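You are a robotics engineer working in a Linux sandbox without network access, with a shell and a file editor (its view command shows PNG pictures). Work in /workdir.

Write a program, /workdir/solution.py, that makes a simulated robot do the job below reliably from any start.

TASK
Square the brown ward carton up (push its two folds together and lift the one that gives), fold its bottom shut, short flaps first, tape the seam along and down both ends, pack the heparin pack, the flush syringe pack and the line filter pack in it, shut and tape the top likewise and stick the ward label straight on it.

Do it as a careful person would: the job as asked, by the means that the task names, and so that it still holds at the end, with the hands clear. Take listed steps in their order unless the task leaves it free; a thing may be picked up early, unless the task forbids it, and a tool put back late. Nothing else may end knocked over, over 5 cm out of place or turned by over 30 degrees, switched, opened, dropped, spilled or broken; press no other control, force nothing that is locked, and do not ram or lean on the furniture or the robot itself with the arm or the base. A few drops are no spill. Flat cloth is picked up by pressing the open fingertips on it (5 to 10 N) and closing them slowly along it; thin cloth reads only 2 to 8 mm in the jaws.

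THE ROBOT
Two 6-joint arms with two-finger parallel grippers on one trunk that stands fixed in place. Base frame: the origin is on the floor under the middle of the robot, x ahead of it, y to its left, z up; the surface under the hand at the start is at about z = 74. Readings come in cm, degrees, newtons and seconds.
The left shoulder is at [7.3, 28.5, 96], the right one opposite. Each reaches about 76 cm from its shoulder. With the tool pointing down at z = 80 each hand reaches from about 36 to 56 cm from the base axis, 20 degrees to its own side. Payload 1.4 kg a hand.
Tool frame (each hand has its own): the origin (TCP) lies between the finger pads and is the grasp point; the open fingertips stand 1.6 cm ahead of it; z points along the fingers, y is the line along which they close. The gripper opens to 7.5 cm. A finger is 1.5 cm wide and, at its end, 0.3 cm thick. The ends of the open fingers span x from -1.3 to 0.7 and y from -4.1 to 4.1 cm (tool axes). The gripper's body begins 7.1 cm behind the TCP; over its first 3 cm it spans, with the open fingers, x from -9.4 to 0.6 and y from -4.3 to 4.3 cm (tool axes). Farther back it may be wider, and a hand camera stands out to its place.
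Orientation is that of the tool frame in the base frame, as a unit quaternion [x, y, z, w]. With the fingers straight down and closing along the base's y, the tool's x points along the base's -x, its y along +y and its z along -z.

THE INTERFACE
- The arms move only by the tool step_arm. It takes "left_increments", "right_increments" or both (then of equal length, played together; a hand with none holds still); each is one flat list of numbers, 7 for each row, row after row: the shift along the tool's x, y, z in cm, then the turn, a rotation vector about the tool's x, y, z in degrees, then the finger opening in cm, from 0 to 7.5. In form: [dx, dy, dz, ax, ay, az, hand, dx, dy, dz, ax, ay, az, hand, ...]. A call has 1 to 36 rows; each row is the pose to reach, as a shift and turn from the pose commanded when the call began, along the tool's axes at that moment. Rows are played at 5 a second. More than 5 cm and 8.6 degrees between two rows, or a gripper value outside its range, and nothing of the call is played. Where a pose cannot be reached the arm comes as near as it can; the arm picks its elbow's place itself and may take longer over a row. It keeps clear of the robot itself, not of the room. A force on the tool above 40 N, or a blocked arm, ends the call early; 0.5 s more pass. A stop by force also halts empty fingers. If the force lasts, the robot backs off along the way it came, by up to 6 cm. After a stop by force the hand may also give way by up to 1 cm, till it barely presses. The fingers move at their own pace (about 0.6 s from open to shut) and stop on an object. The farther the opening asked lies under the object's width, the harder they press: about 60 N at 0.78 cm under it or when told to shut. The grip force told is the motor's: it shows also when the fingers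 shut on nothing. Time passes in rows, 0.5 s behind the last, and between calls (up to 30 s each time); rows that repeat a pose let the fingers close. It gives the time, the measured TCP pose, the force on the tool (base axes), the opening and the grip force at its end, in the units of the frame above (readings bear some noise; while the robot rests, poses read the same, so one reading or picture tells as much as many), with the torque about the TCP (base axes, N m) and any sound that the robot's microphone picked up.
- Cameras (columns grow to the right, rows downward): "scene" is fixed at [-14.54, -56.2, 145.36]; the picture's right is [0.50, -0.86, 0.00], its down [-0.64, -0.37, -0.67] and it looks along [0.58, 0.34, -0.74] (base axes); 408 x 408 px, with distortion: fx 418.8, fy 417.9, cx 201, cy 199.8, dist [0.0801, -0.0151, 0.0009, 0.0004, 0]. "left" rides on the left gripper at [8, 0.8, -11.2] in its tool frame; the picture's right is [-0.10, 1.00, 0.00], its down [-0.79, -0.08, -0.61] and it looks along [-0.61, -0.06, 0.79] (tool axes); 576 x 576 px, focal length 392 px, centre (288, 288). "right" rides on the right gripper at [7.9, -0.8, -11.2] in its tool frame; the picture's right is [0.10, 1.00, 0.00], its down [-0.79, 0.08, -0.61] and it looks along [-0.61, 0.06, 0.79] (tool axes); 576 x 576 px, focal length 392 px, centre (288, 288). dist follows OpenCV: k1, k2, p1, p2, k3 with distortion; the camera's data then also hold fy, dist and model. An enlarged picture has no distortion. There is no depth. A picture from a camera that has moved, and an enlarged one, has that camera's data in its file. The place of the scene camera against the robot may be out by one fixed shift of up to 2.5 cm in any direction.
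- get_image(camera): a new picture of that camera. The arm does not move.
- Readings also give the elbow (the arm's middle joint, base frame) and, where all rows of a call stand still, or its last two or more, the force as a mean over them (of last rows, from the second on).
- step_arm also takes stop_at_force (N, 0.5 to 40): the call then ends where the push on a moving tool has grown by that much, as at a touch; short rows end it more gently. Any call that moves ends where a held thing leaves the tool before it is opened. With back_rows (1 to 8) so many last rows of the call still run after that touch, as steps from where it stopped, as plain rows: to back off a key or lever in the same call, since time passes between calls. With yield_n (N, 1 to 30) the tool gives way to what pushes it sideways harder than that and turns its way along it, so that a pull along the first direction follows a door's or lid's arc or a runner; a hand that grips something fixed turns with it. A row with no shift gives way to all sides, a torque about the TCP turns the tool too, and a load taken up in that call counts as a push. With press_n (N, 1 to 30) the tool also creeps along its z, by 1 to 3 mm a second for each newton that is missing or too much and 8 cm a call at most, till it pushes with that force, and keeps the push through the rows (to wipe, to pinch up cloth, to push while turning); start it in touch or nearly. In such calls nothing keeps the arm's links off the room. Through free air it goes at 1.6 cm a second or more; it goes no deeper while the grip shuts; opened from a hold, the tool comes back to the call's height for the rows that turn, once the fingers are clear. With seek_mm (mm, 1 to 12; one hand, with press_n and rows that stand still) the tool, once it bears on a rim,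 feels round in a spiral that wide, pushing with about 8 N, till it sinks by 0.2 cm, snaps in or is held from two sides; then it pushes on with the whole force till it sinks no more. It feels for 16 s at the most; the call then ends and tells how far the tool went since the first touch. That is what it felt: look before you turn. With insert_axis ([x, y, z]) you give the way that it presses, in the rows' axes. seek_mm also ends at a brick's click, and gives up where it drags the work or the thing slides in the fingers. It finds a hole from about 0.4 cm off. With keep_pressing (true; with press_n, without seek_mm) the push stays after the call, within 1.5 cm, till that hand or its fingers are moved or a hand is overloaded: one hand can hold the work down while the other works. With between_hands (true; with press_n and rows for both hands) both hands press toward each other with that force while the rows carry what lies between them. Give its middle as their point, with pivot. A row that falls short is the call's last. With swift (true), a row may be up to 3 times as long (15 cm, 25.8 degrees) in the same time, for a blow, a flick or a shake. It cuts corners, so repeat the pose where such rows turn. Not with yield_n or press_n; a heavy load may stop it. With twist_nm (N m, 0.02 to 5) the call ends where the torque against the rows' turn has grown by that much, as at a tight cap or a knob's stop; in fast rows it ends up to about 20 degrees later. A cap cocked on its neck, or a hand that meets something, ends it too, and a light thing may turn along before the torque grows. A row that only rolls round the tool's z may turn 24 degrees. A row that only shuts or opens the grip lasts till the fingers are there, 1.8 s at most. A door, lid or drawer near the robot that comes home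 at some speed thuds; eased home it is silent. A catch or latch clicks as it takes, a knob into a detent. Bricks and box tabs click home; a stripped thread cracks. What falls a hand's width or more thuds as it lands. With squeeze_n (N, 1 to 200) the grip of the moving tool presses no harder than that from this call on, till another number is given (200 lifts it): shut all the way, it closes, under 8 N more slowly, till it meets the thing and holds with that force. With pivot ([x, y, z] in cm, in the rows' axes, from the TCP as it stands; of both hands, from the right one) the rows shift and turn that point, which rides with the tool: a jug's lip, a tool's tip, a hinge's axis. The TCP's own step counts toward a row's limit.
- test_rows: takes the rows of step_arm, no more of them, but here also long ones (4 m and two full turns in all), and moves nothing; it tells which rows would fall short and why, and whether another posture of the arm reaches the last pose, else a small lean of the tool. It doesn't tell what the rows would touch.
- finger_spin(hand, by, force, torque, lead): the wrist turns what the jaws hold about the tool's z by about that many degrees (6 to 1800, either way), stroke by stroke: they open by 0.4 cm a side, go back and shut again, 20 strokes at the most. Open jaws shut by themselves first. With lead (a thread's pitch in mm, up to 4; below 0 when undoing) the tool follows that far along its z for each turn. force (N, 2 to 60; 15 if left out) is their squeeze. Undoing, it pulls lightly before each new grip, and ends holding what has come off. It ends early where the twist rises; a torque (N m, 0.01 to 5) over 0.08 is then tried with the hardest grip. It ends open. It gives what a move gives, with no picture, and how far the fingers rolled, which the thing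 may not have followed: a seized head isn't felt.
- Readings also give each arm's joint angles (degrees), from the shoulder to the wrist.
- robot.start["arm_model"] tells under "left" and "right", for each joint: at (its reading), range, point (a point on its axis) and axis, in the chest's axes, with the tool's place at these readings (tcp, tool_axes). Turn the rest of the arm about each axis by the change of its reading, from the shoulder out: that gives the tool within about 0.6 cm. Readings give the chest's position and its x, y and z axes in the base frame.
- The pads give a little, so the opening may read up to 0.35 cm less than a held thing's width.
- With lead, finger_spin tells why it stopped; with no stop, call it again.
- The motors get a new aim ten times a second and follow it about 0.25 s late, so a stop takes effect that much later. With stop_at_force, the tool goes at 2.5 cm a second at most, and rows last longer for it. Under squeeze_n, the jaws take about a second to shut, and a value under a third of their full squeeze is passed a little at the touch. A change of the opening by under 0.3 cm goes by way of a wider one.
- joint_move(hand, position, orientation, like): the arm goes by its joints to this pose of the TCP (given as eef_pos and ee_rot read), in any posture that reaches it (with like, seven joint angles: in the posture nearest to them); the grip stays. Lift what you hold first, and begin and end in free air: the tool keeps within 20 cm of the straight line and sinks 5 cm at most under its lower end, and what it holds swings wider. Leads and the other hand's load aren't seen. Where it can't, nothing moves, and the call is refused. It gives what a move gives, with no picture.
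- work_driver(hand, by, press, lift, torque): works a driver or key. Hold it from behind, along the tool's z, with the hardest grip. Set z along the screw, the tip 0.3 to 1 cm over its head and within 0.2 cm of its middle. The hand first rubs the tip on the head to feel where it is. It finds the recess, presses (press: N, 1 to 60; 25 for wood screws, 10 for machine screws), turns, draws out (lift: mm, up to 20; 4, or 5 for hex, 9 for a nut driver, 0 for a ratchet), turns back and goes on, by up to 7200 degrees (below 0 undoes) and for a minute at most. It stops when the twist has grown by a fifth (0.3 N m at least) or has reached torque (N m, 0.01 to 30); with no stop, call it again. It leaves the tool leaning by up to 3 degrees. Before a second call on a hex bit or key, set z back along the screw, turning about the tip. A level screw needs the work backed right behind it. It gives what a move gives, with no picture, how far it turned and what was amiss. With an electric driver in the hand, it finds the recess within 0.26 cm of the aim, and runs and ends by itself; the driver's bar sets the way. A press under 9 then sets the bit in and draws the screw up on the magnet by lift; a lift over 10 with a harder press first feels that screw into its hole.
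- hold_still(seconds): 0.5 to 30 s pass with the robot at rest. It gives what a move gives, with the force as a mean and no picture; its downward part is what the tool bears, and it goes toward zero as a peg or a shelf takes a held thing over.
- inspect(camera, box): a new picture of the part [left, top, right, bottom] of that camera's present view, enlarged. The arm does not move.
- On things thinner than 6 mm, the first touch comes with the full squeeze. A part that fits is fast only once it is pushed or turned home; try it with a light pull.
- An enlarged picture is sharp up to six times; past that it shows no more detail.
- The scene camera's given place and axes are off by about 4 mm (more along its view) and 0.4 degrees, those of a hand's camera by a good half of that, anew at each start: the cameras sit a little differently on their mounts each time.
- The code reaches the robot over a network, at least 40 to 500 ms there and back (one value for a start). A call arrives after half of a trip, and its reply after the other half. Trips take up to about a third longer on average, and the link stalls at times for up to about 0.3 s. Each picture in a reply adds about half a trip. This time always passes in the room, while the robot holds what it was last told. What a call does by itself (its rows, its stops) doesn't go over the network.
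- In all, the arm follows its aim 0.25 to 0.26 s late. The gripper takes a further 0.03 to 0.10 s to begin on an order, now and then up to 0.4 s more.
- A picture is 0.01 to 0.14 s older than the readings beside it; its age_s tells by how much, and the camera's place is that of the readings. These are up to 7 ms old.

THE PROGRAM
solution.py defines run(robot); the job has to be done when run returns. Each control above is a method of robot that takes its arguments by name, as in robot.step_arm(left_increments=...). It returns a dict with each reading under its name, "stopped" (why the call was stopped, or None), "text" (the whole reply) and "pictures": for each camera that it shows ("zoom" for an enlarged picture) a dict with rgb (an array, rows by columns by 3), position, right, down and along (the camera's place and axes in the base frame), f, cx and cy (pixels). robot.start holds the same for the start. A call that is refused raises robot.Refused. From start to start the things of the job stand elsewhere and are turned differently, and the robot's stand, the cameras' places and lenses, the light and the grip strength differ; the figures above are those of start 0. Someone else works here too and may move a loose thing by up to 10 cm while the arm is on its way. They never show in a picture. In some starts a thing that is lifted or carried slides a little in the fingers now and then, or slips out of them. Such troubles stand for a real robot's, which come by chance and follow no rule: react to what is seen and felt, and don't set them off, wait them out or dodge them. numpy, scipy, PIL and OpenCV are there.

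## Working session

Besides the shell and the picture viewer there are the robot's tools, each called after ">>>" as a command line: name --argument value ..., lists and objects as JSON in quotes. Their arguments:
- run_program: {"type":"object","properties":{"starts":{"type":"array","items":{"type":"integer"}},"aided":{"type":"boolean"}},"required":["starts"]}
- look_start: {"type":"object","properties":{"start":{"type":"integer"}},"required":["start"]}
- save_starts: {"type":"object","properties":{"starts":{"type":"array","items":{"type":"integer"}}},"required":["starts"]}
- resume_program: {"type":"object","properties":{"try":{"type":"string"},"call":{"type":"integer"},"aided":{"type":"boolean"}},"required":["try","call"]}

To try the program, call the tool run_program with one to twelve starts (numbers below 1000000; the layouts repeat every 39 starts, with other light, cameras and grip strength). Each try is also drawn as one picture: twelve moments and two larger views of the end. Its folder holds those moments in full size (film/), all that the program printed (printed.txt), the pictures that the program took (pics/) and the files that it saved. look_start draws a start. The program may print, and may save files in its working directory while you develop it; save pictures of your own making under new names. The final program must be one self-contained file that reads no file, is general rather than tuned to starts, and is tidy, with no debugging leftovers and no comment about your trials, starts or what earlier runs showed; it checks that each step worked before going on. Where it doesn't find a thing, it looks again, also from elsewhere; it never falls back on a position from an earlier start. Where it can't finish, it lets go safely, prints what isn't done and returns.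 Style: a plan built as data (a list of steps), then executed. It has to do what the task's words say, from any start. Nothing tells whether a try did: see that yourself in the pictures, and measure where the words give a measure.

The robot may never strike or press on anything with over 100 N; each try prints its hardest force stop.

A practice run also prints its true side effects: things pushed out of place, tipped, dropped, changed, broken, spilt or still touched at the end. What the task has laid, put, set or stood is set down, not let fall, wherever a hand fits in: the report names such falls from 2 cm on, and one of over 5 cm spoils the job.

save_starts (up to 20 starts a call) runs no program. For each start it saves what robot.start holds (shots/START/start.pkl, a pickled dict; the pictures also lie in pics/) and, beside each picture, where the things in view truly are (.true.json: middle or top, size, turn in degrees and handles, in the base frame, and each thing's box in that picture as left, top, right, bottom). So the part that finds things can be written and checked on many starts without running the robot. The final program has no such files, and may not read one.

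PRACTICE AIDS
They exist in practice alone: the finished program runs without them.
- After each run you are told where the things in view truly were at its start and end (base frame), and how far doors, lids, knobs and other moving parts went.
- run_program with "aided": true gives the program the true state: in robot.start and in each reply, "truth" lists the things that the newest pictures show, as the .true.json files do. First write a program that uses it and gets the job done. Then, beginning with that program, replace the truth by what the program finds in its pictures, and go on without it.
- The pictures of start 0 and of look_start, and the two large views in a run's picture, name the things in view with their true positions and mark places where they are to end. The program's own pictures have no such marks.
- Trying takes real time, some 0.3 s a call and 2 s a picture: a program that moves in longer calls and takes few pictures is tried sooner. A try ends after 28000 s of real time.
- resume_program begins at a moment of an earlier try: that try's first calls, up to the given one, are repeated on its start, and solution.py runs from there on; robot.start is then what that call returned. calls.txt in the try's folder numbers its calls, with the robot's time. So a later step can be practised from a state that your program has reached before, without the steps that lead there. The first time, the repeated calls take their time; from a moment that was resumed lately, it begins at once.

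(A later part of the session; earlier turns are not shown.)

```bash
cd /workdir && cat src/c_room.py src/d_vision.py
```

```text
# ---------------------------------------------------------------- keeping clear of things

def pointing(azimuth, pitch, roll=0):
    """Tool axes for fingers that point this far below the horizon; without roll the camera hangs under them."""
    return axes(heading(azimuth, -pitch), x=heading(azimuth, -pitch - 90)) @ turn(Z * roll)


def radial(hand, point):
    return bearing(point - shoulder(hand))


def post(hand, azimuth, reach, height, pitch, roll=0):
    return Pose(shoulder(hand) * [1, 1, 0] + heading(azimuth) * reach + Z * height, pointing(azimuth, pitch, roll))


def postures(hand, point, swings, pitches, rolls=(0,), pitch=None):
    """Tool axes for work at a point, each with a cost for how far it is from the plainest."""
    pitch = np.mean(pitches) if pitch is None else pitch
    return [(abs(a) * 0.008 + abs(p - pitch) * 0.015 + abs(r) * 0.004, pointing(radial(hand, point) + a, p, r))
            for a, p, r in product(swings, pitches, rolls)]


REST = {'left': post('left', -38, 20, 98, 96), 'right': post('right', -60, 20, 98, 96)}
EMPTY = np.zeros((0, 4))


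class Mover(Arms):
    """Chooses postures and ways that keep clear of the boxes in self.things."""

    def __init__(self, robot):
        super().__init__(robot)
        self.things, self.load = {}, {hand: EMPTY for hand in SIDE}

    def balls(self, hand, pose=None, opening=None, q=None):
        pose, opening = pose or self.command[hand], self.opening[hand] if opening is None else opening
        return np.vstack([arm_balls(hand, pose, opening, q), carried(pose, self.load[hand])])

    def gauge(self, hand, opening=None, skip=(), other=None, extra=(), apart=1):
        """A function that gives the least clearance (cm) of the arm at some poses, and what limits it.

        Five degrees to a joint's end count as 1 cm, and so do 2.5 cm to the other arm beyond what they are to keep apart."""
        obstacles = Obstacles({**TRUNK, **self.things, **dict(extra), 'table': Box(Pose(Z * (TABLE - 10)), (400, 400, 20))}, skip)
        other = self.balls(OTHER[hand]) if other is None else other

        def room(poses, floor=-99):
            angles, least = [], (99, '')
            for pose in poses:
                q, margin = inverse(hand, pose)
                angles.append(q)
                least = min(least, (margin / 5, 'reach'))
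                if least[0] <= floor:
                    return least
            for pose, q in zip(poses, angles):
                balls = self.balls(hand, pose, opening, q)
                least = min(least, obstacles.nearest(balls), (99 if 'arm' in skip else (between(balls, other) - apart) / 2.5, 'arm'))
                if least[0] <= floor:
                    break
            return least
        return room

    def best(self, hand, choices, poses, enough=2.5, **options):
        """Of (cost, choice) pairs the one whose poses have the most room for their cost: (score, choice, room, limit)."""
        best, gauge = (-99, None, -99, 'reach'), self.gauge(hand, **options)
        for cost, choice in sorted(choices, key=lambda pair: pair[0]):
            if enough - cost <= best[0]:
                break
            room, limit = gauge(poses(choice), best[0] + cost)
            score = min(room, enough, 4 * room - 1.5) - cost
            if score > best[0]:
                best = score, choice, room, limit
        return best

    def too_close(self, hand, poses, opening):
        """Asks the robot about poses near the other arm. If it refuses them, returns the gap that they leave."""
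        opening, other = self.opening[hand] if opening is None else opening, self.balls(OTHER[hand])
        gaps = [between(arm_balls(hand, pose, opening), other) for pose in poses]
        rows = [(self.for_motors(hand, pose), opening) for pose, gap in zip(poses, gaps) if gap < 9]
        if rows and 'other arm' in self.call('test_rows', **{hand + '_increments': self.increments(hand, rows[::1 + len(rows) // 36])})['text']:
            return max(min(gaps), 0.1)
        return None

    def choose(self, hand, choices, poses, **options):
        apart = 1
        for _ in range(6):
            _, choice, room, limit = self.best(hand, choices, poses, apart=apart, **options)
            if room < 0.1:
                break
            refused = 'other' not in options and 'arm' not in options.get('skip', ()) and self.too_close(hand, poses(choice), options.get('opening'))
            if not refused:
                return choice
            apart = refused + 0.5
        raise Trouble('no room for the %s hand (%s)' % (hand, limit))

    def route(self, hand, goal, opening=None, skip=()):
        """A path to the goal that keeps clear of everything."""
        start, opening = self.command[hand], self.opening[hand] if opening is None else opening
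        gauge = self.gauge(hand, opening, skip)
        ends = [(pose.p, gauge([pose])[0] - 0.3) for pose in (start, goal)]
        want = np.clip(min(room for _, room in ends), 1.2, 2.5)

        def clearance(poses, floor):
            """Near its ends a way may be as tight as they are."""
            least = 99
            for pose in poses:
                room = gauge([pose])[0]
                if room < min(there + 0.2 * max(0, np.linalg.norm(pose.p - end) - 2) for end, there in ends):
                    least = min(least, room)
                if least <= floor:
                    break
            return least

        def raised(pose, up, back):
            return pose + (Z * up - pose.R[:, 2] * back)

        lifts = [(0, 0), (5, 0), (0, 6), (6, 6), (12, 0), (12, 8), (20, 6)]
        ways = [(sum(a) + sum(b), [raised(p, *lift) for p, lift in ((start, a), (goal, b)) if any(lift)]) for a in lifts for b in lifts]
        ways = [way for _, way in sorted(ways, key=lambda pair: pair[0])]
        middle = (inverse(hand, start)[0] + inverse(hand, goal)[0]) / 2
        spread = np.random.default_rng(0).normal(size=(150, 6)) * [20, 25, 25, 25, 20, 30]
        for k, q in enumerate(np.clip(middle + spread, LIMITS[:, 0] + 15, LIMITS[:, 1] - 15)):
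            way = ways[k % 25]
            ways.append(way[:1] + [forward(hand, q)[0]] + way[1:])
        best, score = None, 0.3
        for way in ways:
            if clearance(way, score) <= score:
                continue
            try:
                path = self.swing(hand, *way, goal, opening=opening)
            except Trouble:
                continue
            room = clearance([pose for pose, _ in path], score)
            if room > score and not self.too_close(hand, [pose for pose, _ in path], opening):
                best, score = path, room
            if score >= want:
                break
        if best is None:
            raise Trouble('no free way for the %s hand (%s)' % (hand, gauge([start, goal])[1]))
        return [(start, opening)] * (5 if opening < self.opening[hand] - 1 else 0) + best

    def travel(self, hand, goal, opening=None, skip=()):
        self.lag[hand] = Pose()
        self.take_stock(hand)
        if max(self.command[hand].gap(goal)) < 0.5 and opening in (None, self.opening[hand]):
            return
        self.play({hand: self.route(hand, goal, opening, skip)})

    def arrive(self, hand, goal, opening=None, skip=()):
        self.travel(hand, goal, opening, skip)
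        self.settle(hand)

    def rest(self, *hands):
        for hand in hands:
            self.travel(hand, REST[hand])


# ---------------------------------------------------------------- pictures

def ramp(value, low, high):
    return np.clip((value - low) / (high - low), 0, 1)


def sample(image, pixels, outside=0.0):
    pixels = np.asarray(pixels, np.float32)
    return cv2.remap(image, pixels[..., 0], pixels[..., 1], cv2.INTER_LINEAR, borderValue=outside)


class View:
    """A hand camera's picture, split by colour. The hand truly stands a little off its reading: self.error tells how."""

    def __init__(self, picture, hand, read, width, other_balls, calibration, tables):
        self.hand, self.tool, self.rgb = hand, calibration.true(hand, read), picture['rgb']
        given = Pose(picture['position'], np.column_stack([picture[k] for k in ('right', 'down', 'along')]))
        self.camera = self.tool @ calibration.mount(hand, read.inverse() @ given)
        self.focal, self.centre = picture['f'], np.array([picture['cx'], picture['cy']])
        self.eye, self.error, self.offset = self.camera, np.zeros(6), calibration.offset.copy()
        self.slopes = calibration.slopes(hand, self.tool, self.camera)
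        red, green, blue = cv2.split(np.log(cv2.GaussianBlur(self.rgb.astype(np.float32), (0, 0), 0.8) + 1))
        warm, cool, light = red - green, blue - green, (red + green + blue) / 3
        greenish = (warm + cool < -0.12) & (warm < 0) & (cool > -0.3) & (light > 3.8)
        if greenish.sum() > 4000 or hand not in tables:
            tables.setdefault(hand, []).append([np.median(part[greenish]) if greenish.any() else usual
                                                for part, usual in ((warm, -0.12), (cool, -0.09), (light, 4.7))])
        table = np.median(tables[hand], axis=0).astype(np.float32)
        warm, cool, self.light = warm - table[0], cool - table[1], light - table[2]
        lit = ramp(self.light, -1.25, -0.95)
        self.colour = {
            'table': ramp(np.hypot(warm, cool), 0.13, 0.07) * lit,
            'card': ramp(warm, 0.17, 0.27) * ramp(cool + 0.1 * warm, -0.11, -0.19) * ramp(warm + cool, 0.45, 0.33) * lit,
            'tape': ramp(warm - cool, 0.8, 0.95) * ramp(cool, -0.25, -0.35) * ramp(self.light, -2.3, -2),
            'red': ramp(warm + cool, 0.42, 0.6) * lit,
            'green': ramp(warm + cool, -0.2, -0.4) * ramp(cool, 0, -0.1) * lit,
            'blue': ramp(cool - warm, 0.25, 0.45) * ramp(cool, 0.15, 0.25) * lit,
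            'white': ramp(np.hypot(warm - 0.17, cool - 0.05), 0.17, 0.11) * ramp(self.light, -0.3, -0.1),
            'dark': 1 - ramp(self.light, -0.85, -0.6)}
        self.colour['pack'] = (1 - self.colour['table']) * (1 - self.colour['card']) * ramp(self.light, -0.85, -0.6)
        plain = self.colour['table'] + self.colour['card'] + self.colour['tape'] + self.colour['red'] < 0.5
        robot = (self.paint([box.corners() for box in TRUNK.values()]) | self.blot(other_balls, 1.5)) & plain
        fingers = self.blot(arm_balls(hand, self.tool, width)[:20], 1.3) & (self.light < -0.7)
        fingers[430:, 40:540] = 1
        robot = cv2.morphologyEx(robot | fingers, cv2.MORPH_OPEN, np.ones((3, 3)))
        self.open = 1 - cv2.dilate(robot, np.ones((5, 5))).astype(np.float32)

    def blot(self, balls, margin):
        canvas = np.zeros(self.light.shape, np.uint8)
        for ball, place in zip(balls, self.camera.local(balls[:, :3])):
            if place[2] > ball[3] + 1:
                middle = np.clip(self.centre + self.focal * place[:2] / place[2], -5000, 5000)
                radius = self.focal * (ball[3] + margin) * np.linalg.norm(place) / place[2] ** 2 + 8
                cv2.circle(canvas, tuple(int(k) for k in middle), int(min(radius, 3000)), 1, -1)
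        return canvas

    def true(self, pose, error=None):
        """Where something that rides on the hand truly is."""
        error = self.error if error is None else error
        return pose.turned(error[:3], self.tool.p) + error[3:]

    def adjust(self, error):
        self.error = np.array(error)
        self.eye = self.true(self.camera)

    def project(self, points, error=None):
        local = (self.eye if error is None else self.true(self.camera, error)).local(points)
        return self.centre + self.focal * local[..., :2] / np.maximum(local[..., 2:], 1)

    def ground(self, pixels, height):
        """Where the rays through these pixels meet a level plane."""
        rays = np.insert((np.asarray(pixels, float) - self.centre) / self.focal, 2, 1, axis=-1) @ self.eye.R.T
        return self.eye.p + rays * ((height - self.eye.p[2]) / np.minimum(rays[..., 2:], -0.05))

    def outline(self, corners):
        """The outline of a convex body in the picture, cut off in front of the lens."""
        local = self.eye.local(corners)
        front, behind = local[local[:, 2] > 2], local[local[:, 2] <= 2]
        if len(behind) and len(front):
            share = (front[:, None, 2:] - 2) / (front[:, None, 2:] - behind[None, :, 2:])
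            front = np.vstack([front, (front[:, None] + (behind[None] - front[:, None]) * share).reshape(-1, 3)])
        return cv2.convexHull(np.float32(self.centre + self.focal * front[:, :2] / front[:, 2:]))[:, 0] if len(front) else None

    def paint(self, bodies, scale=1, inks=None):
        canvas = np.zeros((self.rgb.shape[0] // scale, self.rgb.shape[1] // scale), np.uint8)
        for k, outline in enumerate(map(self.outline, bodies)):
            if outline is not None:
                cv2.fillConvexPoly(canvas, np.int32((outline + 0.5) * 16 / scale - 8), inks[k] if inks else 1, shift=4)
        return canvas

    def evidence(self, colour, scale, screens=()):
        """For each pixel of a smaller picture, how much it speaks for (+1) or against (-1) this colour."""
        size = self.rgb.shape[1] // scale, self.rgb.shape[0] // scale
        evidence = cv2.resize((2 * self.colour[colour] - 1) * self.open, size, interpolation=cv2.INTER_AREA)
        return np.where(self.paint([box.corners() for box in screens], scale), np.maximum(evidence, 0), evidence)

    def without(self, boxes):
        """The same view with the pale pixels of these boxes taken out."""
        view, pale = copy(self), cv2.dilate(np.uint8(self.colour['pack'] > 0.5), np.ones((3, 3)))
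        view.open = self.open * (1 - self.paint([box.corners() for box in boxes]) * pale)
        return view


def agreement(views, parts, screens=()):
    """How many points of the parts' outline the pictures bear out, and their share of those in view."""
    marks = np.vstack([edge_marks(view, parts, 3, screens) for view in views])
    found = marks[marks[:, 8] == 0, 7] > 0
    return found.sum(), found.sum() / max(1, len(found))


def edge_marks(view, parts, reach, screens=()):
    """Points on the visible edges of the (colour, box) parts, and where the picture has the edge, up to 'reach' pixels off.

    Gives rows of: two corner numbers, the share between them, the edge's normal, the place found and a weight."""
    eye, corners = view.eye, [box.corners() for _, box in parts]
    covered = {colour: view.paint([c for c, part in zip(corners, parts) if part[0] == colour]).astype(np.float32) for colour, _ in parts}
    steps, marks, first = np.arange(-reach - 3, reach + 4), [], 0
    for (colour, box), points in zip(parts, corners):
        first += len(points)
        depth, pixels = eye.local(points)[:, 2], view.project(points)
        if depth.min() < 1.5:
            continue
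        hull = cv2.convexHull(np.float32(pixels), returnPoints=False)[:, 0]
        rows = [(i, j, (k + 0.5) / count) for i, j in zip(hull, np.roll(hull, -1))
                for count in [min(60, int(np.linalg.norm(pixels[i] - pixels[j]) / 7 + 0.4))] for k in range(count)]
        if not rows:
            continue
        rows = np.array(rows)
        i, j, share = rows[:, 0].astype(int), rows[:, 1].astype(int), rows[:, 2:]
        spots = points[i] + (points[j] - points[i]) * share
        place, along = view.project(spots), pixels[j] - pixels[i]
        normal = along[:, ::-1] * [1, -1] / np.linalg.norm(along, axis=1)[:, None]
        normal *= np.sign(((place - pixels.mean(axis=0)) * normal).sum(axis=1))[:, None]
        line = place[:, None] + normal[:, None] * steps[None, :, None]
        clear = sample(view.open, line) > 0.9
        seen = clear[:, reach:reach + 7].all(axis=1)
        for other in [part[1] for part in parts if part[1] is not box and type(part[1]) is Box] + list(screens):
            seen &= ~other.hides(eye.p, spots)
        inner = sample(covered[colour], line[:, reach + 6:reach + 7])[:, 0] > 0.5
        profile = np.where(inner[:, None], sample(view.light, line) * 5, sample(view.colour[colour], line))
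        fall = sum(profile[:, 3 - k:len(steps) - 3 - k] - profile[:, 3 + k:len(steps) - 3 + k] for k in (1, 2, 3)) / 3
        fall = np.where(inner[:, None], np.minimum(np.abs(fall), 0.5) + 0.05 * np.abs(fall), fall)
        fall *= clear[:, :-6] & clear[:, 6:]
        best = np.argmax(fall * (1 - 0.3 * (steps[3:-3] / reach) ** 2), axis=1)
        weight = (fall.max(axis=1) > 0.3) * np.where(inner, 0.4 * (reach < 9), 1)
        found = place + normal * (best - reach)[:, None]
        marks.append(np.column_stack([i + first - len(points), j + first - len(points), share, normal, found, weight, inner])[seen])
    return np.vstack(marks) if marks else np.zeros((0, 9))


class Fit:
    """Fits the numbers of a model so that its edges lie on those of the pictures; with a calibration, also the views' errors."""

    def __init__(self, views, model, guess, spread, calibration=None, reaches=(14, 9, 6, 4, 3), screens=(), start=None):
        self.views, self.model, count = views, model, len(guess)
        state = np.concatenate([guess if start is None else start] + [view.error for view in views]).astype(float)
        prior, firmness = np.array(guess, float), np.diag(np.array(spread, float) ** -2)
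        if calibration:
            links = np.vstack([view.slopes for view in views])
            doubt = calibration.doubt + np.diag(calibration.DRIFT ** 2)
            expected = np.concatenate([view.slopes @ (calibration.offset - view.offset) for view in views])
            scatter = links @ doubt @ links.T + np.diag(np.tile(calibration.EACH_VIEW, len(views)) ** 2)
            prior, firmness = np.r_[prior, expected], block_diag(firmness, np.linalg.inv(scatter))
        free = len(prior)
        for reach in reaches:
            parts = model(state[:count])
            marks = [edge_marks(view, parts, reach, screens) for view in views]
            weight = np.vstack(marks)[:, 7]
            miss = self.misses(state, marks)
            slopes = np.column_stack([(self.misses(state + step, marks) - miss) / 0.01 for step in np.eye(len(state))[:free] * 0.01])
            for _ in range(4):
                trust = weight / (1 + (miss / (0.4 * reach)) ** 2) ** 1.5 / 16
                curvature = slopes.T * trust @ slopes + firmness
                state[:free] -= np.linalg.solve(curvature, slopes.T * trust @ miss + firmness @ (state[:free] - prior))
                miss = self.misses(state, marks)
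            for view, error in zip(views, state[count:].reshape(-1, 6)):
                view.adjust(error)
        left = np.linalg.inv(curvature)
        self.values, self.doubt = state[:count], np.sqrt(np.diag(left))[:count]
        self.count, self.match = agreement(views, model(self.values), screens)
        if calibration:
            gain = doubt @ links.T @ np.linalg.inv(scatter)
            self.learned = calibration.offset + gain @ (state[count:] - expected), doubt - gain @ (scatter - left[count:, count:]) @ gain.T

    def misses(self, state, marks):
        count = len(state) - 6 * len(self.views)
        corners, misses = np.vstack([box.corners() for _, box in self.model(state[:count])]), []
        for view, error, rows in zip(self.views, state[count:].reshape(-1, 6), marks):
            one, two = corners[rows[:, 0].astype(int)], corners[rows[:, 1].astype(int)]
            misses.append(((view.project(one + (two - one) * rows[:, 2:3], error) - rows[:, 5:7]) * rows[:, 3:5]).sum(axis=1))
        return np.concatenate(misses)


def climb(score, start, steps, rounds=5):
    """A pattern search for the highest score."""
    here, steps = np.array(start, float), np.array(steps, float)
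    best = score(here)
    for _ in range(rounds):
        for _ in range(12):
            before = here
            for step in np.diag(steps)[steps > 0]:
                for trial in (here + step, here - step):
                    value = score(trial)
                    if value > best:
                        here, best = trial, value
                        break
            if here is before:
                break
            value = score(2 * here - before)
            if value > best:
                here, best = 2 * here - before, value
        steps = steps / 2
    return best, here


LENS, SIGHT = np.array([8, 0, -11.2]), unit([-0.25, 0, 1])


class Eyes(Mover):
    def __init__(self, robot):
        super().__init__(robot)
        self.tables = {}

    def look(self, *hands):
        return [View(self.call('get_image', camera=hand)['pictures'][hand], hand, self.read(hand), self.width(hand),
                     arm_balls(OTHER[hand], self.pose(OTHER[hand]), self.width(OTHER[hand])), self.calibration, self.tables)
                for hand in hands]

    def learn(self, fit):
        self.calibration.offset, self.calibration.doubt = fit.learned
        for hand in SIDE:
            self.take_stock(hand)

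    def watch(self, hand, target, distance=32, pitch=70, opening=None):
        """Takes a picture with the target well in view."""
        def poses(choice):
            return [placing(target, choice[0], LENS + SIGHT * choice[1])]

        choices = [(cost + abs(more) * 0.06, (R, distance + more)) for more in (-10, -5, 0, 5, 10, 18)
                   for cost, R in postures(hand, target, range(-30, 31, 15), range(30, 91, 10), range(-60, 61, 30), pitch)]
        self.travel(hand, *poses(self.choose(hand, choices, poses, enough=3, opening=opening)), opening)
        return self.look(hand)
```

```bash
cd /workdir && cat src/e_things.py src/f_scene.py
```

```text
# ---------------------------------------------------------------- the things of the job, as (colour, box) parts about a foot on the table

PACKS = {'heparin pack': ('blue', (10, 5.2, 4.2)), 'flush syringe pack': ('green', (13, 4.6, 3.6)), 'line filter pack': ('red', (7.5, 5, 4))}
HUB = np.array([3.8, 0.8, 5.4])
SHAPES = {
    'flat carton': [('card', Box(Pose([0, 0, 0.2]), (36.7, 25.3, 0.3))),
                    ('card', Box(Pose([-7.45, 0, 1.1]), (21.8, 25.3, 0.3))),
                    ('card', Box(Pose([10.95, 0, 0.85], turn(Y * 2)), (14.8, 25.3, 0.3)))],
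    'tape gun': [('red', Box(Pose([-9.5, -1.75, 2.9]), (11.6, 2.2, 3.0))),
                 ('dark', Drum(Pose([14.15, -5, 2.9]), (2.4, 2.4, 5.2))),
                 ('tape', Box(level(11.0, -1.5, 2.9, -58), (6.6, 0.1, 4.8))),
                 ('tape', Drum(Pose(HUB - Z * 2.5), (10.5, 10.5, 4.8))),
                 ('red', Drum(Pose(HUB), (7, 7, 0.1)))],
    'ward label': [('dark', Box(Pose([0, 2.6, 3.7]), (11.6, 11.2, 7.4))),
                   ('white', Box(Pose([0, 0, 7.5]), (7.6, 11.4, 0.05)))],
    **{name: [('pack', Box(Pose(Z * size[2] / 2), size))] for name, (_, size) in PACKS.items()}}
BALLS = {name: np.vstack([box.balls() for _, box in parts]) for name, parts in SHAPES.items()}
MARKS = {'flat carton': ('card', 0.8), 'tape gun': ('red', HUB[2]), 'ward label': ('dark', 5),
         **{name: (colour, size[2] - 0.7) for name, (colour, size) in PACKS.items()}}


def foot(place):
    return level(place[0], place[1], TABLE, place[2])


def parts_of(name, place):
    """The parts of a thing that has this pose, or lies at this (x, y, yaw)."""
    frame = place if isinstance(place, Pose) else foot(place)
    return [(colour, type(box)(frame @ box.pose, box.size)) for colour, box in SHAPES[name]]


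class Cover:
    """Scores how well parts cover the pixels of their colours."""

    def __init__(self, views, colours, scale=4, screens=()):
        self.views, self.colours, self.scale = views, list(colours), scale
        self.evidence = [[view.evidence(colour, scale, screens) for colour in self.colours] for view in views]

    def sums(self, parts):
        """The evidence under the parts, and how many pixels that can be seen they cover."""
        total = area = 0
        corners = [box.corners() for _, box in parts]
        for view, evidence in zip(self.views, self.evidence):
            canvas = view.paint(corners, self.scale, [1 + self.colours.index(colour) for colour, _ in parts])
            left, top, width, height = cv2.boundingRect(canvas)
            window = np.s_[top:top + height, left:left + width]
            for k, layer in enumerate(evidence):
                under = layer[window][canvas[window] == k + 1]
                total, area = total + under.sum(), area + np.abs(under).sum()
        return total, area


def blobs(views, colour, height):
    """The middles and areas (cm2) of the patches of a colour, taken to lie at this height over the table."""
    found = []
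    for view in views:
        mask = cv2.morphologyEx(np.uint8(view.colour[colour] * view.open > 0.5), cv2.MORPH_OPEN, np.ones((2, 2)))
        _, _, stats, middles = cv2.connectedComponentsWithStats(mask)
        for pixels, middle in zip(stats[1:, 4], middles[1:]):
            if pixels > 12:
                here, right, down = view.ground([middle, middle + [1, 0], middle + [0, 1]], TABLE + height)
                if np.linalg.norm(here - view.eye.p) < 80:
                    found.append((here, pixels * abs(cross(right - here, down - here)[2])))
    return sorted(found, key=lambda blob: -blob[1])


def search(views, name, allowed, guess=None, screens=()):
    """The place (x, y, yaw) at which a thing explains the pictures best, and the share of its pixels that agree."""
    colour, height = MARKS[name]
    least = {'card': 60, 'dark': 15}.get(colour, 12 if name == 'tape gun' else 0.4)
    seeds = []
    for spot, area in blobs(views, colour, height):
        if area > least and allowed(spot) and all(np.linalg.norm(spot - seed) > 3 for seed in seeds):
            seeds.append(spot)
    anchor = HUB[:2] if name == 'tape gun' else np.zeros(2)
    cover = Cover(views, {colour for colour, _ in SHAPES[name]}, 2 if name in PACKS else 4, screens)

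    def placed(values):
        return np.r_[values[:2] - turn(Z * values[2])[:2, :2] @ anchor, values[2]]

    def score(values):
        return cover.sums(parts_of(name, placed(values)))[0]

    period = 360 if name in ('tape gun', 'ward label') else 180
    starts = [(*seed[:2], yaw) for seed in seeds[:7] for yaw in range(0, period, 30)]
    tries = sorted((climb(score, start, (2.5, 2.5, 15), 1) for start in starts), key=lambda pair: -pair[0])[:6]
    starts = [values for _, values in tries] + ([] if guess is None else [np.r_[level(*guess[:2], 0, guess[2]).at(*anchor, 0)[:2], guess[2]]])
    best = None
    for total, values in (climb(score, start, (1.2, 1.2, 8), 3) for start in starts):
        parts = parts_of(name, placed(values))
        share = 0.5 + 0.5 * total / max(1, cover.sums(parts)[1])
        if name in PACKS:
            bands = [(view.colour[colour] * view.paint([parts[0][1].corners()])).sum() for view in views]
            total *= min(1, sum(bands) / (0.04 * max(total, 1) * 4))
        askew = name == 'flat carton' and guess is not None and abs(wrap(values[2] - guess[2], 180)) > 50
        if total > 30 and allowed(values) and not askew and (best is None or total * share ** 4 > best[0]):
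            best = total * share ** 4, placed(values), share
    return best and best[1:]


# ---------------------------------------------------------------- the table and what stands on it for good

CELL = 0.5
GRID = np.stack(np.meshgrid(np.arange(-30, 110, CELL), np.arange(-100, 70, CELL), [TABLE], indexing='ij'), axis=-1)[:, :, 0]


def floor_plan(views):
    """For each cell of the table's plane: whether any view shows bare table there, and whether any shows white."""
    bare, white = np.zeros((2, *GRID.shape[:2]), np.float32)
    for view in views:
        pixels = view.project(GRID)
        near = (view.eye.local(GRID)[..., 2] > 5) & (np.linalg.norm(GRID - view.camera.p, axis=2) < 80)
        for plan, colour in ((bare, 'table'), (white, 'white')):
            np.maximum(plan, sample(view.colour[colour] * view.open, pixels) * near, out=plan)
    bare = cv2.morphologyEx(np.uint8(bare > 0.6), cv2.MORPH_OPEN, np.ones((5, 5)))
    _, patches, stats, _ = cv2.connectedComponentsWithStats(bare)
    bare = (stats[patches, 4] * CELL ** 2 > 80) & (patches > 0)
    return bare, (white > 0.5) & ~bare


class Desk:
    """The table's frame (x away from the robot, y to the left), its edges, the walls behind and to the left, and the leaflet."""

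    def __init__(self, views, carton):
        bare, white = floor_plan(views)
        cells = GRID[bare]
        rim = GRID[bare & (cv2.dilate(np.uint8(white), np.ones((5, 5))) > 0)]

        def straight(yaw):
            return sum((rim @ axis > np.percentile(cells @ axis, 99.8) - 1.5).sum() for axis in (heading(yaw), heading(yaw + 90)))

        self.yaw = max(np.arange(-50, 51) + bearing(carton), key=straight)
        self.frame = level(0, 0, TABLE, self.yaw)
        (self.front, _, _), (self.back, self.left, _) = np.percentile(self.frame.local(cells), (0.1, 99.9), axis=0)
        self.boxes = {'left wall': Box(self.frame @ Pose([0, self.left + 21, 50]), (400, 40, 100)),
                      'back wall': Box(self.frame @ Pose([self.back + 21, 0, 50]), (40, 400, 100)),
                      'leaflet': self.leaflet(np.float32(white) - bare, self.frame.local([*carton[:2], 0]))}

    def margin(self, points):
        """How far the points lie inside the table's edges."""
        x, y, _ = np.moveaxis(self.frame.local(points), -1, 0)
        return np.min([x - self.front, self.back - x, self.left - y], axis=0)

    def leaflet(self, whiteness, carton):
        """It stands like a tent behind the carton: a straight white foot with bare table before it and beside it."""
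        spots = np.stack(np.meshgrid(*[np.arange(-26, 26.1, CELL)] * 2, [0], indexing='ij'), axis=-1)[:, :, 0]
        depth, side, _ = np.moveaxis(self.frame.local(GRID), 2, 0)
        possible = (depth < self.back - 8) & (depth > carton[0] + 10) & (abs(side - carton[1]) < 28)
        yaws, scores = np.arange(-24, 25, 3) + self.yaw, []
        for yaw in yaws:
            x, y, _ = np.moveaxis(spots @ turn(Z * yaw), 2, 0)
            kernel = np.where(abs(y) < 21, np.sign(x) * (abs(x) < 3), -1.0 * ((x > 0) & (x < 5) & (abs(y) < 25)))
            scores.append(cv2.filter2D(whiteness, -1, kernel / np.abs(kernel).sum()) * possible)
        k, i, j = np.unravel_index(np.argmax(scores), np.shape(scores))
        return Box(level(*GRID[i, j], yaws[k]) @ Pose(ZERO, turn(Y * 20)) @ Pose([8, 0, 10]), (16, 43, 37))


# ---------------------------------------------------------------- the carton once it stands

WALLS = {'near': (0, 11, 15, 0), 'inner': (90, 7.5, 22, 0.4), 'far': (180, 11, 15, 0), 'outer': (270, 7.5, 22, 0.4)}
FLAP, CARD = 7.5, 0.35
ON_FLAPS, ON_BOTTOM = 17.8, 10.8
# For each flap: the hand that twists it in, how far, and its grips in the flap's frame with their costs.
PINCHES = {wall: ('right', 52, [(abs(lean - 20) * 0.01 + abs(along) * 0.05, Pose([0, along * s, 6], axes([0, s * sin(lean), -cos(lean)], y=-X * s)))
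                                for lean in range(0, 41, 10) for along in (0, -2, -4)]) for wall, s in (('far', 1), ('near', -1))}
PINCHES.update({wall: ('left', 83, [(abs(pitch - 15) * 0.02, Pose([0, -9.3 * s, 5.8], turn(Z * -90 * s) @ pointing(180, pitch)))
                                    for pitch in range(0, 41, 5)]) for wall, s in (('inner', 1), ('outer', -1))})


class Carton:
    """Its frame lies on the upper rim, with x toward the end near the left arm and y toward the robot.

    The values are x, y, yaw, how far it is out of square, and how far the four upper flaps are folded in."""

    def __init__(self, values, height):
        self.values, self.height = np.array(values, float), height
        self.frame = level(values[0], values[1], TABLE + height, values[2])
        self.folds = dict(zip(WALLS, self.values[4:]))

    def folded(self, **folds):
        return Carton([*self.values[:4], *{**self.folds, **folds}.values()], self.height)

    def hinge(self, wall):
        """A frame on the wall's upper hinge, with x outward."""
        yaw, distance, _, rise = WALLS[wall]
        to_middle, outward = (self.values[3], 0) if rise else (0, self.values[3])
        return self.frame @ level(*heading(yaw + to_middle)[:2] * distance, rise, yaw + outward)

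    def flap(self, wall, fold=None):
        """The same frame turned with the flap, which runs along z."""
        return self.hinge(wall) @ Pose(ZERO, turn(Y * -(self.folds[wall] if fold is None else fold)))

    def boxes(self):
        boxes = {}
        for wall, (_, _, width, rise) in WALLS.items():
            tall = self.height + rise
            boxes['carton %s wall' % wall] = Box(self.hinge(wall) @ Pose(Z * -tall / 2), (CARD, width + 0.2, tall))
            boxes['carton %s flap' % wall] = Box(self.flap(wall) @ Pose(Z * (FLAP / 2 - 0.1)), (CARD, width - 0.6, FLAP))
        return boxes

    def parts(self):
        return [('card', box) for box in self.boxes().values()]


# ---------------------------------------------------------------- keeping track of things

POSTS = [('right', -68, 19, 98, 98, 0), ('left', -32, 34, 106, 70, 0), ('right', -25, 21, 100, 92, 25), ('right', 15, 26, 104, 78, -25),
         ('right', 12, 32, 110, 62, 0), ('right', -55, 24, 103, 80, 0), ('left', -52, 34, 107, 70, 20), ('left', -60, 26, 102, 86, -20)]
MORE_POSTS = [('left', 0, 22, 99, 94, 0), ('left', -15, 27, 104, 76, 0), ('left', 5, 27, 104, 76, 0), ('left', -30, 26, 100, 92, 0),
              ('left', 25, 27, 104, 76, 0), ('left', -40, 42, 106, 62, 0), ('right', -90, 22, 100, 90, 0), ('right', -40, 30, 104, 76, 0),
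              ('right', 0, 40, 104, 66, 0)]


class Scene(Eyes):
    def __init__(self, robot):
        super().__init__(robot)
        self.places, self.desk, self.carton = {}, None, None

    def put(self, name, place):
        """Notes where a thing lies on the table; None, if it no longer does."""
        self.places.pop(name, None)
        self.things = {key: box for key, box in self.things.items() if not key.startswith(name)}
        if place is not None:
            self.places[name] = np.array(place, float)
            self.things.update({'%s %d' % (name, k): box for k, (_, box) in enumerate(parts_of(name, place))})

    def stand(self, carton):
        self.carton = carton
        self.things = {key: box for key, box in self.things.items() if not key.startswith('carton')}
        if carton:
            self.things.update(carton.boxes())

    def screens(self):
        return list(self.carton.boxes().values()) if self.carton else []

    def spot(self, views, name):
        """Looks for a thing in the pictures, on this job's part of the table."""
        def allowed(point):
            point = [point[0], point[1], TABLE]
            near = name not in self.places or np.hypot(*(self.places[name][:2] - point[:2])) < 26
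            return near and self.desk.margin(point) > -2 and (name not in PACKS or self.desk.frame.local(point)[1] > self.desk.border + 15)

        if name in PACKS:
            others = [parts_of(other, place)[0][1] for other, place in self.places.items() if other in PACKS and other != name]
            views = [view.without(others) for view in views]
        found = search(views, name, allowed, self.places.get(name), self.screens())
        if not found or found[1] < (0.8 if name in PACKS else 0.68):
            return None
        period = 360 if name in ('tape gun', 'ward label') else 180
        usual = self.places[name][2] if name in self.places else self.desk.yaw + 90
        return np.r_[found[0][:2], usual + wrap(found[0][2] - usual, period)]

    def refine(self, views, fresh):
        """Fits all things to the pictures, starting from these fresh places. False, if the pictures do not bear those out."""
        guess = {**self.places, **fresh}

        def model(values):
            return [part for name, place in zip(guess, values.reshape(-1, 3)) for part in parts_of(name, place)]

        spread = [(3, 3, 10) if name in fresh else (1, 1, 3) for name in guess]
        fit = Fit(views, model, np.ravel(list(guess.values())), np.ravel(spread), self.calibration, screens=self.screens())
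        places, doubts = (dict(zip(guess, numbers.reshape(-1, 3))) for numbers in (fit.values, fit.doubt))
        for name in fresh:
            others = [box for other in places if other != name for _, box in parts_of(other, places[other]) if type(box) is Box]
            count, share = agreement(views, parts_of(name, places[name]), self.screens() + others)
            if count < 12 or share < 0.45 or doubts[name][2] > 5:
                return False
        self.learn(fit)
        for name, place in places.items():
            self.put(name, place)
        return True

    def survey(self):
        self.things, views = {'what may stand on the table': Box(Pose([50, 0, 80]), (200, 200, 12))}, []
        for hand, *numbers in POSTS:
            self.travel(hand, post(hand, *numbers), 0)
            views += self.look(hand)
        more = list(MORE_POSTS)
        while not self.map_table(views):
            free = [(hand, *numbers) for hand, *numbers in more if self.gauge(hand)([post(hand, *numbers)])[0] > 1]
            if not free:
                raise Trouble('could not find: ' + ', '.join(name for name in SHAPES if name not in self.places))
            for hand, *numbers in free[:2]:
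                more.remove((hand, *numbers))
                self.travel(hand, post(hand, *numbers))
                views += self.look(hand)

    def map_table(self, views):
        """Finds the table and all the things in the pictures; True, if none is missing."""
        found = search(views, 'flat carton', lambda point: True)
        if not found:
            return False
        fit = Fit(views, lambda place: parts_of('flat carton', place), found[0], (5, 5, 10), self.calibration, (40, 28, 18, 10, 6, 4, 3))
        self.desk, self.places = Desk(views, fit.values), {}
        self.things.update(self.desk.boxes)
        views = [view.without(self.desk.boxes.values()) for view in views]
        self.places['flat carton'] = np.r_[fit.values[:2], self.desk.yaw + 90 + wrap(fit.values[2] - self.desk.yaw - 90, 180)]
        for name in ['tape gun', 'ward label', *PACKS, *PACKS]:
            self.places.pop(name, None)
            place = self.spot(views, name)
            if place is not None:
                self.places[name] = place
            elif name not in PACKS:
                return False
            if name == 'tape gun':
                self.desk.border = self.desk.frame.local(carried(foot(place), BALLS[name])[:, :3])[:, 1].min() - 7
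        if len(self.places) < len(SHAPES):
            return False
        self.things = {**self.desk.boxes, 'other work': Box(self.desk.frame @ Pose([60, self.desk.border - 30, 0]), (200, 60, 18))}
        return self.refine(views, dict(self.places))

    def middle(self, name):
        return foot(self.places[name]).at(Z * MARKS[name][1])

    def locate(self, name, hand, views=()):
        """Finds a thing anew: in these pictures, else by looking for it from farther and farther off. Returns how far it has moved."""
        before, views = self.places[name], list(views)
        for eye, distance in [(None, 0)] * bool(views) + [(hand, 34), (hand, 50), (OTHER[hand], 50), (hand, 62), (OTHER[hand], 62)]:
            if eye:
                if eye != hand:
                    self.rest(hand)
                views += self.watch(eye, self.middle(name), distance + 10 * (name == 'flat carton'))
                if eye != hand:
                    self.rest(eye)
            latest = [view.without(self.desk.boxes.values()) for view in views[-2:]]
            place = self.spot(latest, name)
            if place is not None and self.refine(latest, {name: place}):
                return max(np.hypot(*(self.places[name] - before)[:2]), abs(self.places[name][2] - before[2]) / 6)
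        raise Trouble('the %s is nowhere to be seen' % name)

    def fit_carton(self, views, carton, loose):
        """Fits a standing carton to the pictures; loose is how far its flaps may be from where they are expected."""
        guess, spread = carton.values, np.array([5, 5, 15, 1 + loose] + [0.5 + loose] * 4)
        screens = [box for name in self.places for _, box in parts_of(name, self.places[name]) if type(box) is Box]
        cover = Cover(views, ['card'], screens=screens)

        def model(values):
            return Carton(values, carton.height).parts()

        def covered(values):
            return cover.sums(model(values))[0] - 40 * (((values - guess) / spread) ** 2).sum()

        starts = guess + np.outer((0, -15, 15), np.eye(8)[2])
        _, values = max((climb(covered, start, (3, 3, 10, 0, 0, 0, 0, 0), 2) for start in starts), key=lambda pair: pair[0])
        fit = Fit(views, model, guess, spread, self.calibration, screens=screens, start=climb(covered, values, spread / 3, 2)[1])
        print('   carton', fit.values.round(1), fit.count, round(fit.match, 2), carton_miss(fit.values))  #dev
        return fit

    def find_carton(self, *others, loose=4):
        """Looks at the standing carton with both hands, and from other places if that is not enough.

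        Others are further shapes that it may have, if a flap did not go as it should."""
        views = []
        for distance, pitch in ((44, 55), (36, 75), (52, 35)):
            for hand in SIDE:
                views += self.watch(hand, self.carton.frame.at(0, 0, -1), distance, pitch)
            fits = []
            for carton in (self.carton, *others):
                if not fits or fits[0][0].match < 0.9:
                    fits.append((self.fit_carton(views[-4:], carton, loose), carton.height))
            fit, height = max(fits, key=lambda pair: pair[0].match)
            if fit.count > 50 and fit.match > 0.72 and max(fit.doubt[:3] / (1, 1, 2.5)) < 1:
                self.learn(fit)
                return self.stand(Carton(fit.values, height))
        raise Trouble('the carton is not standing where it was')
```

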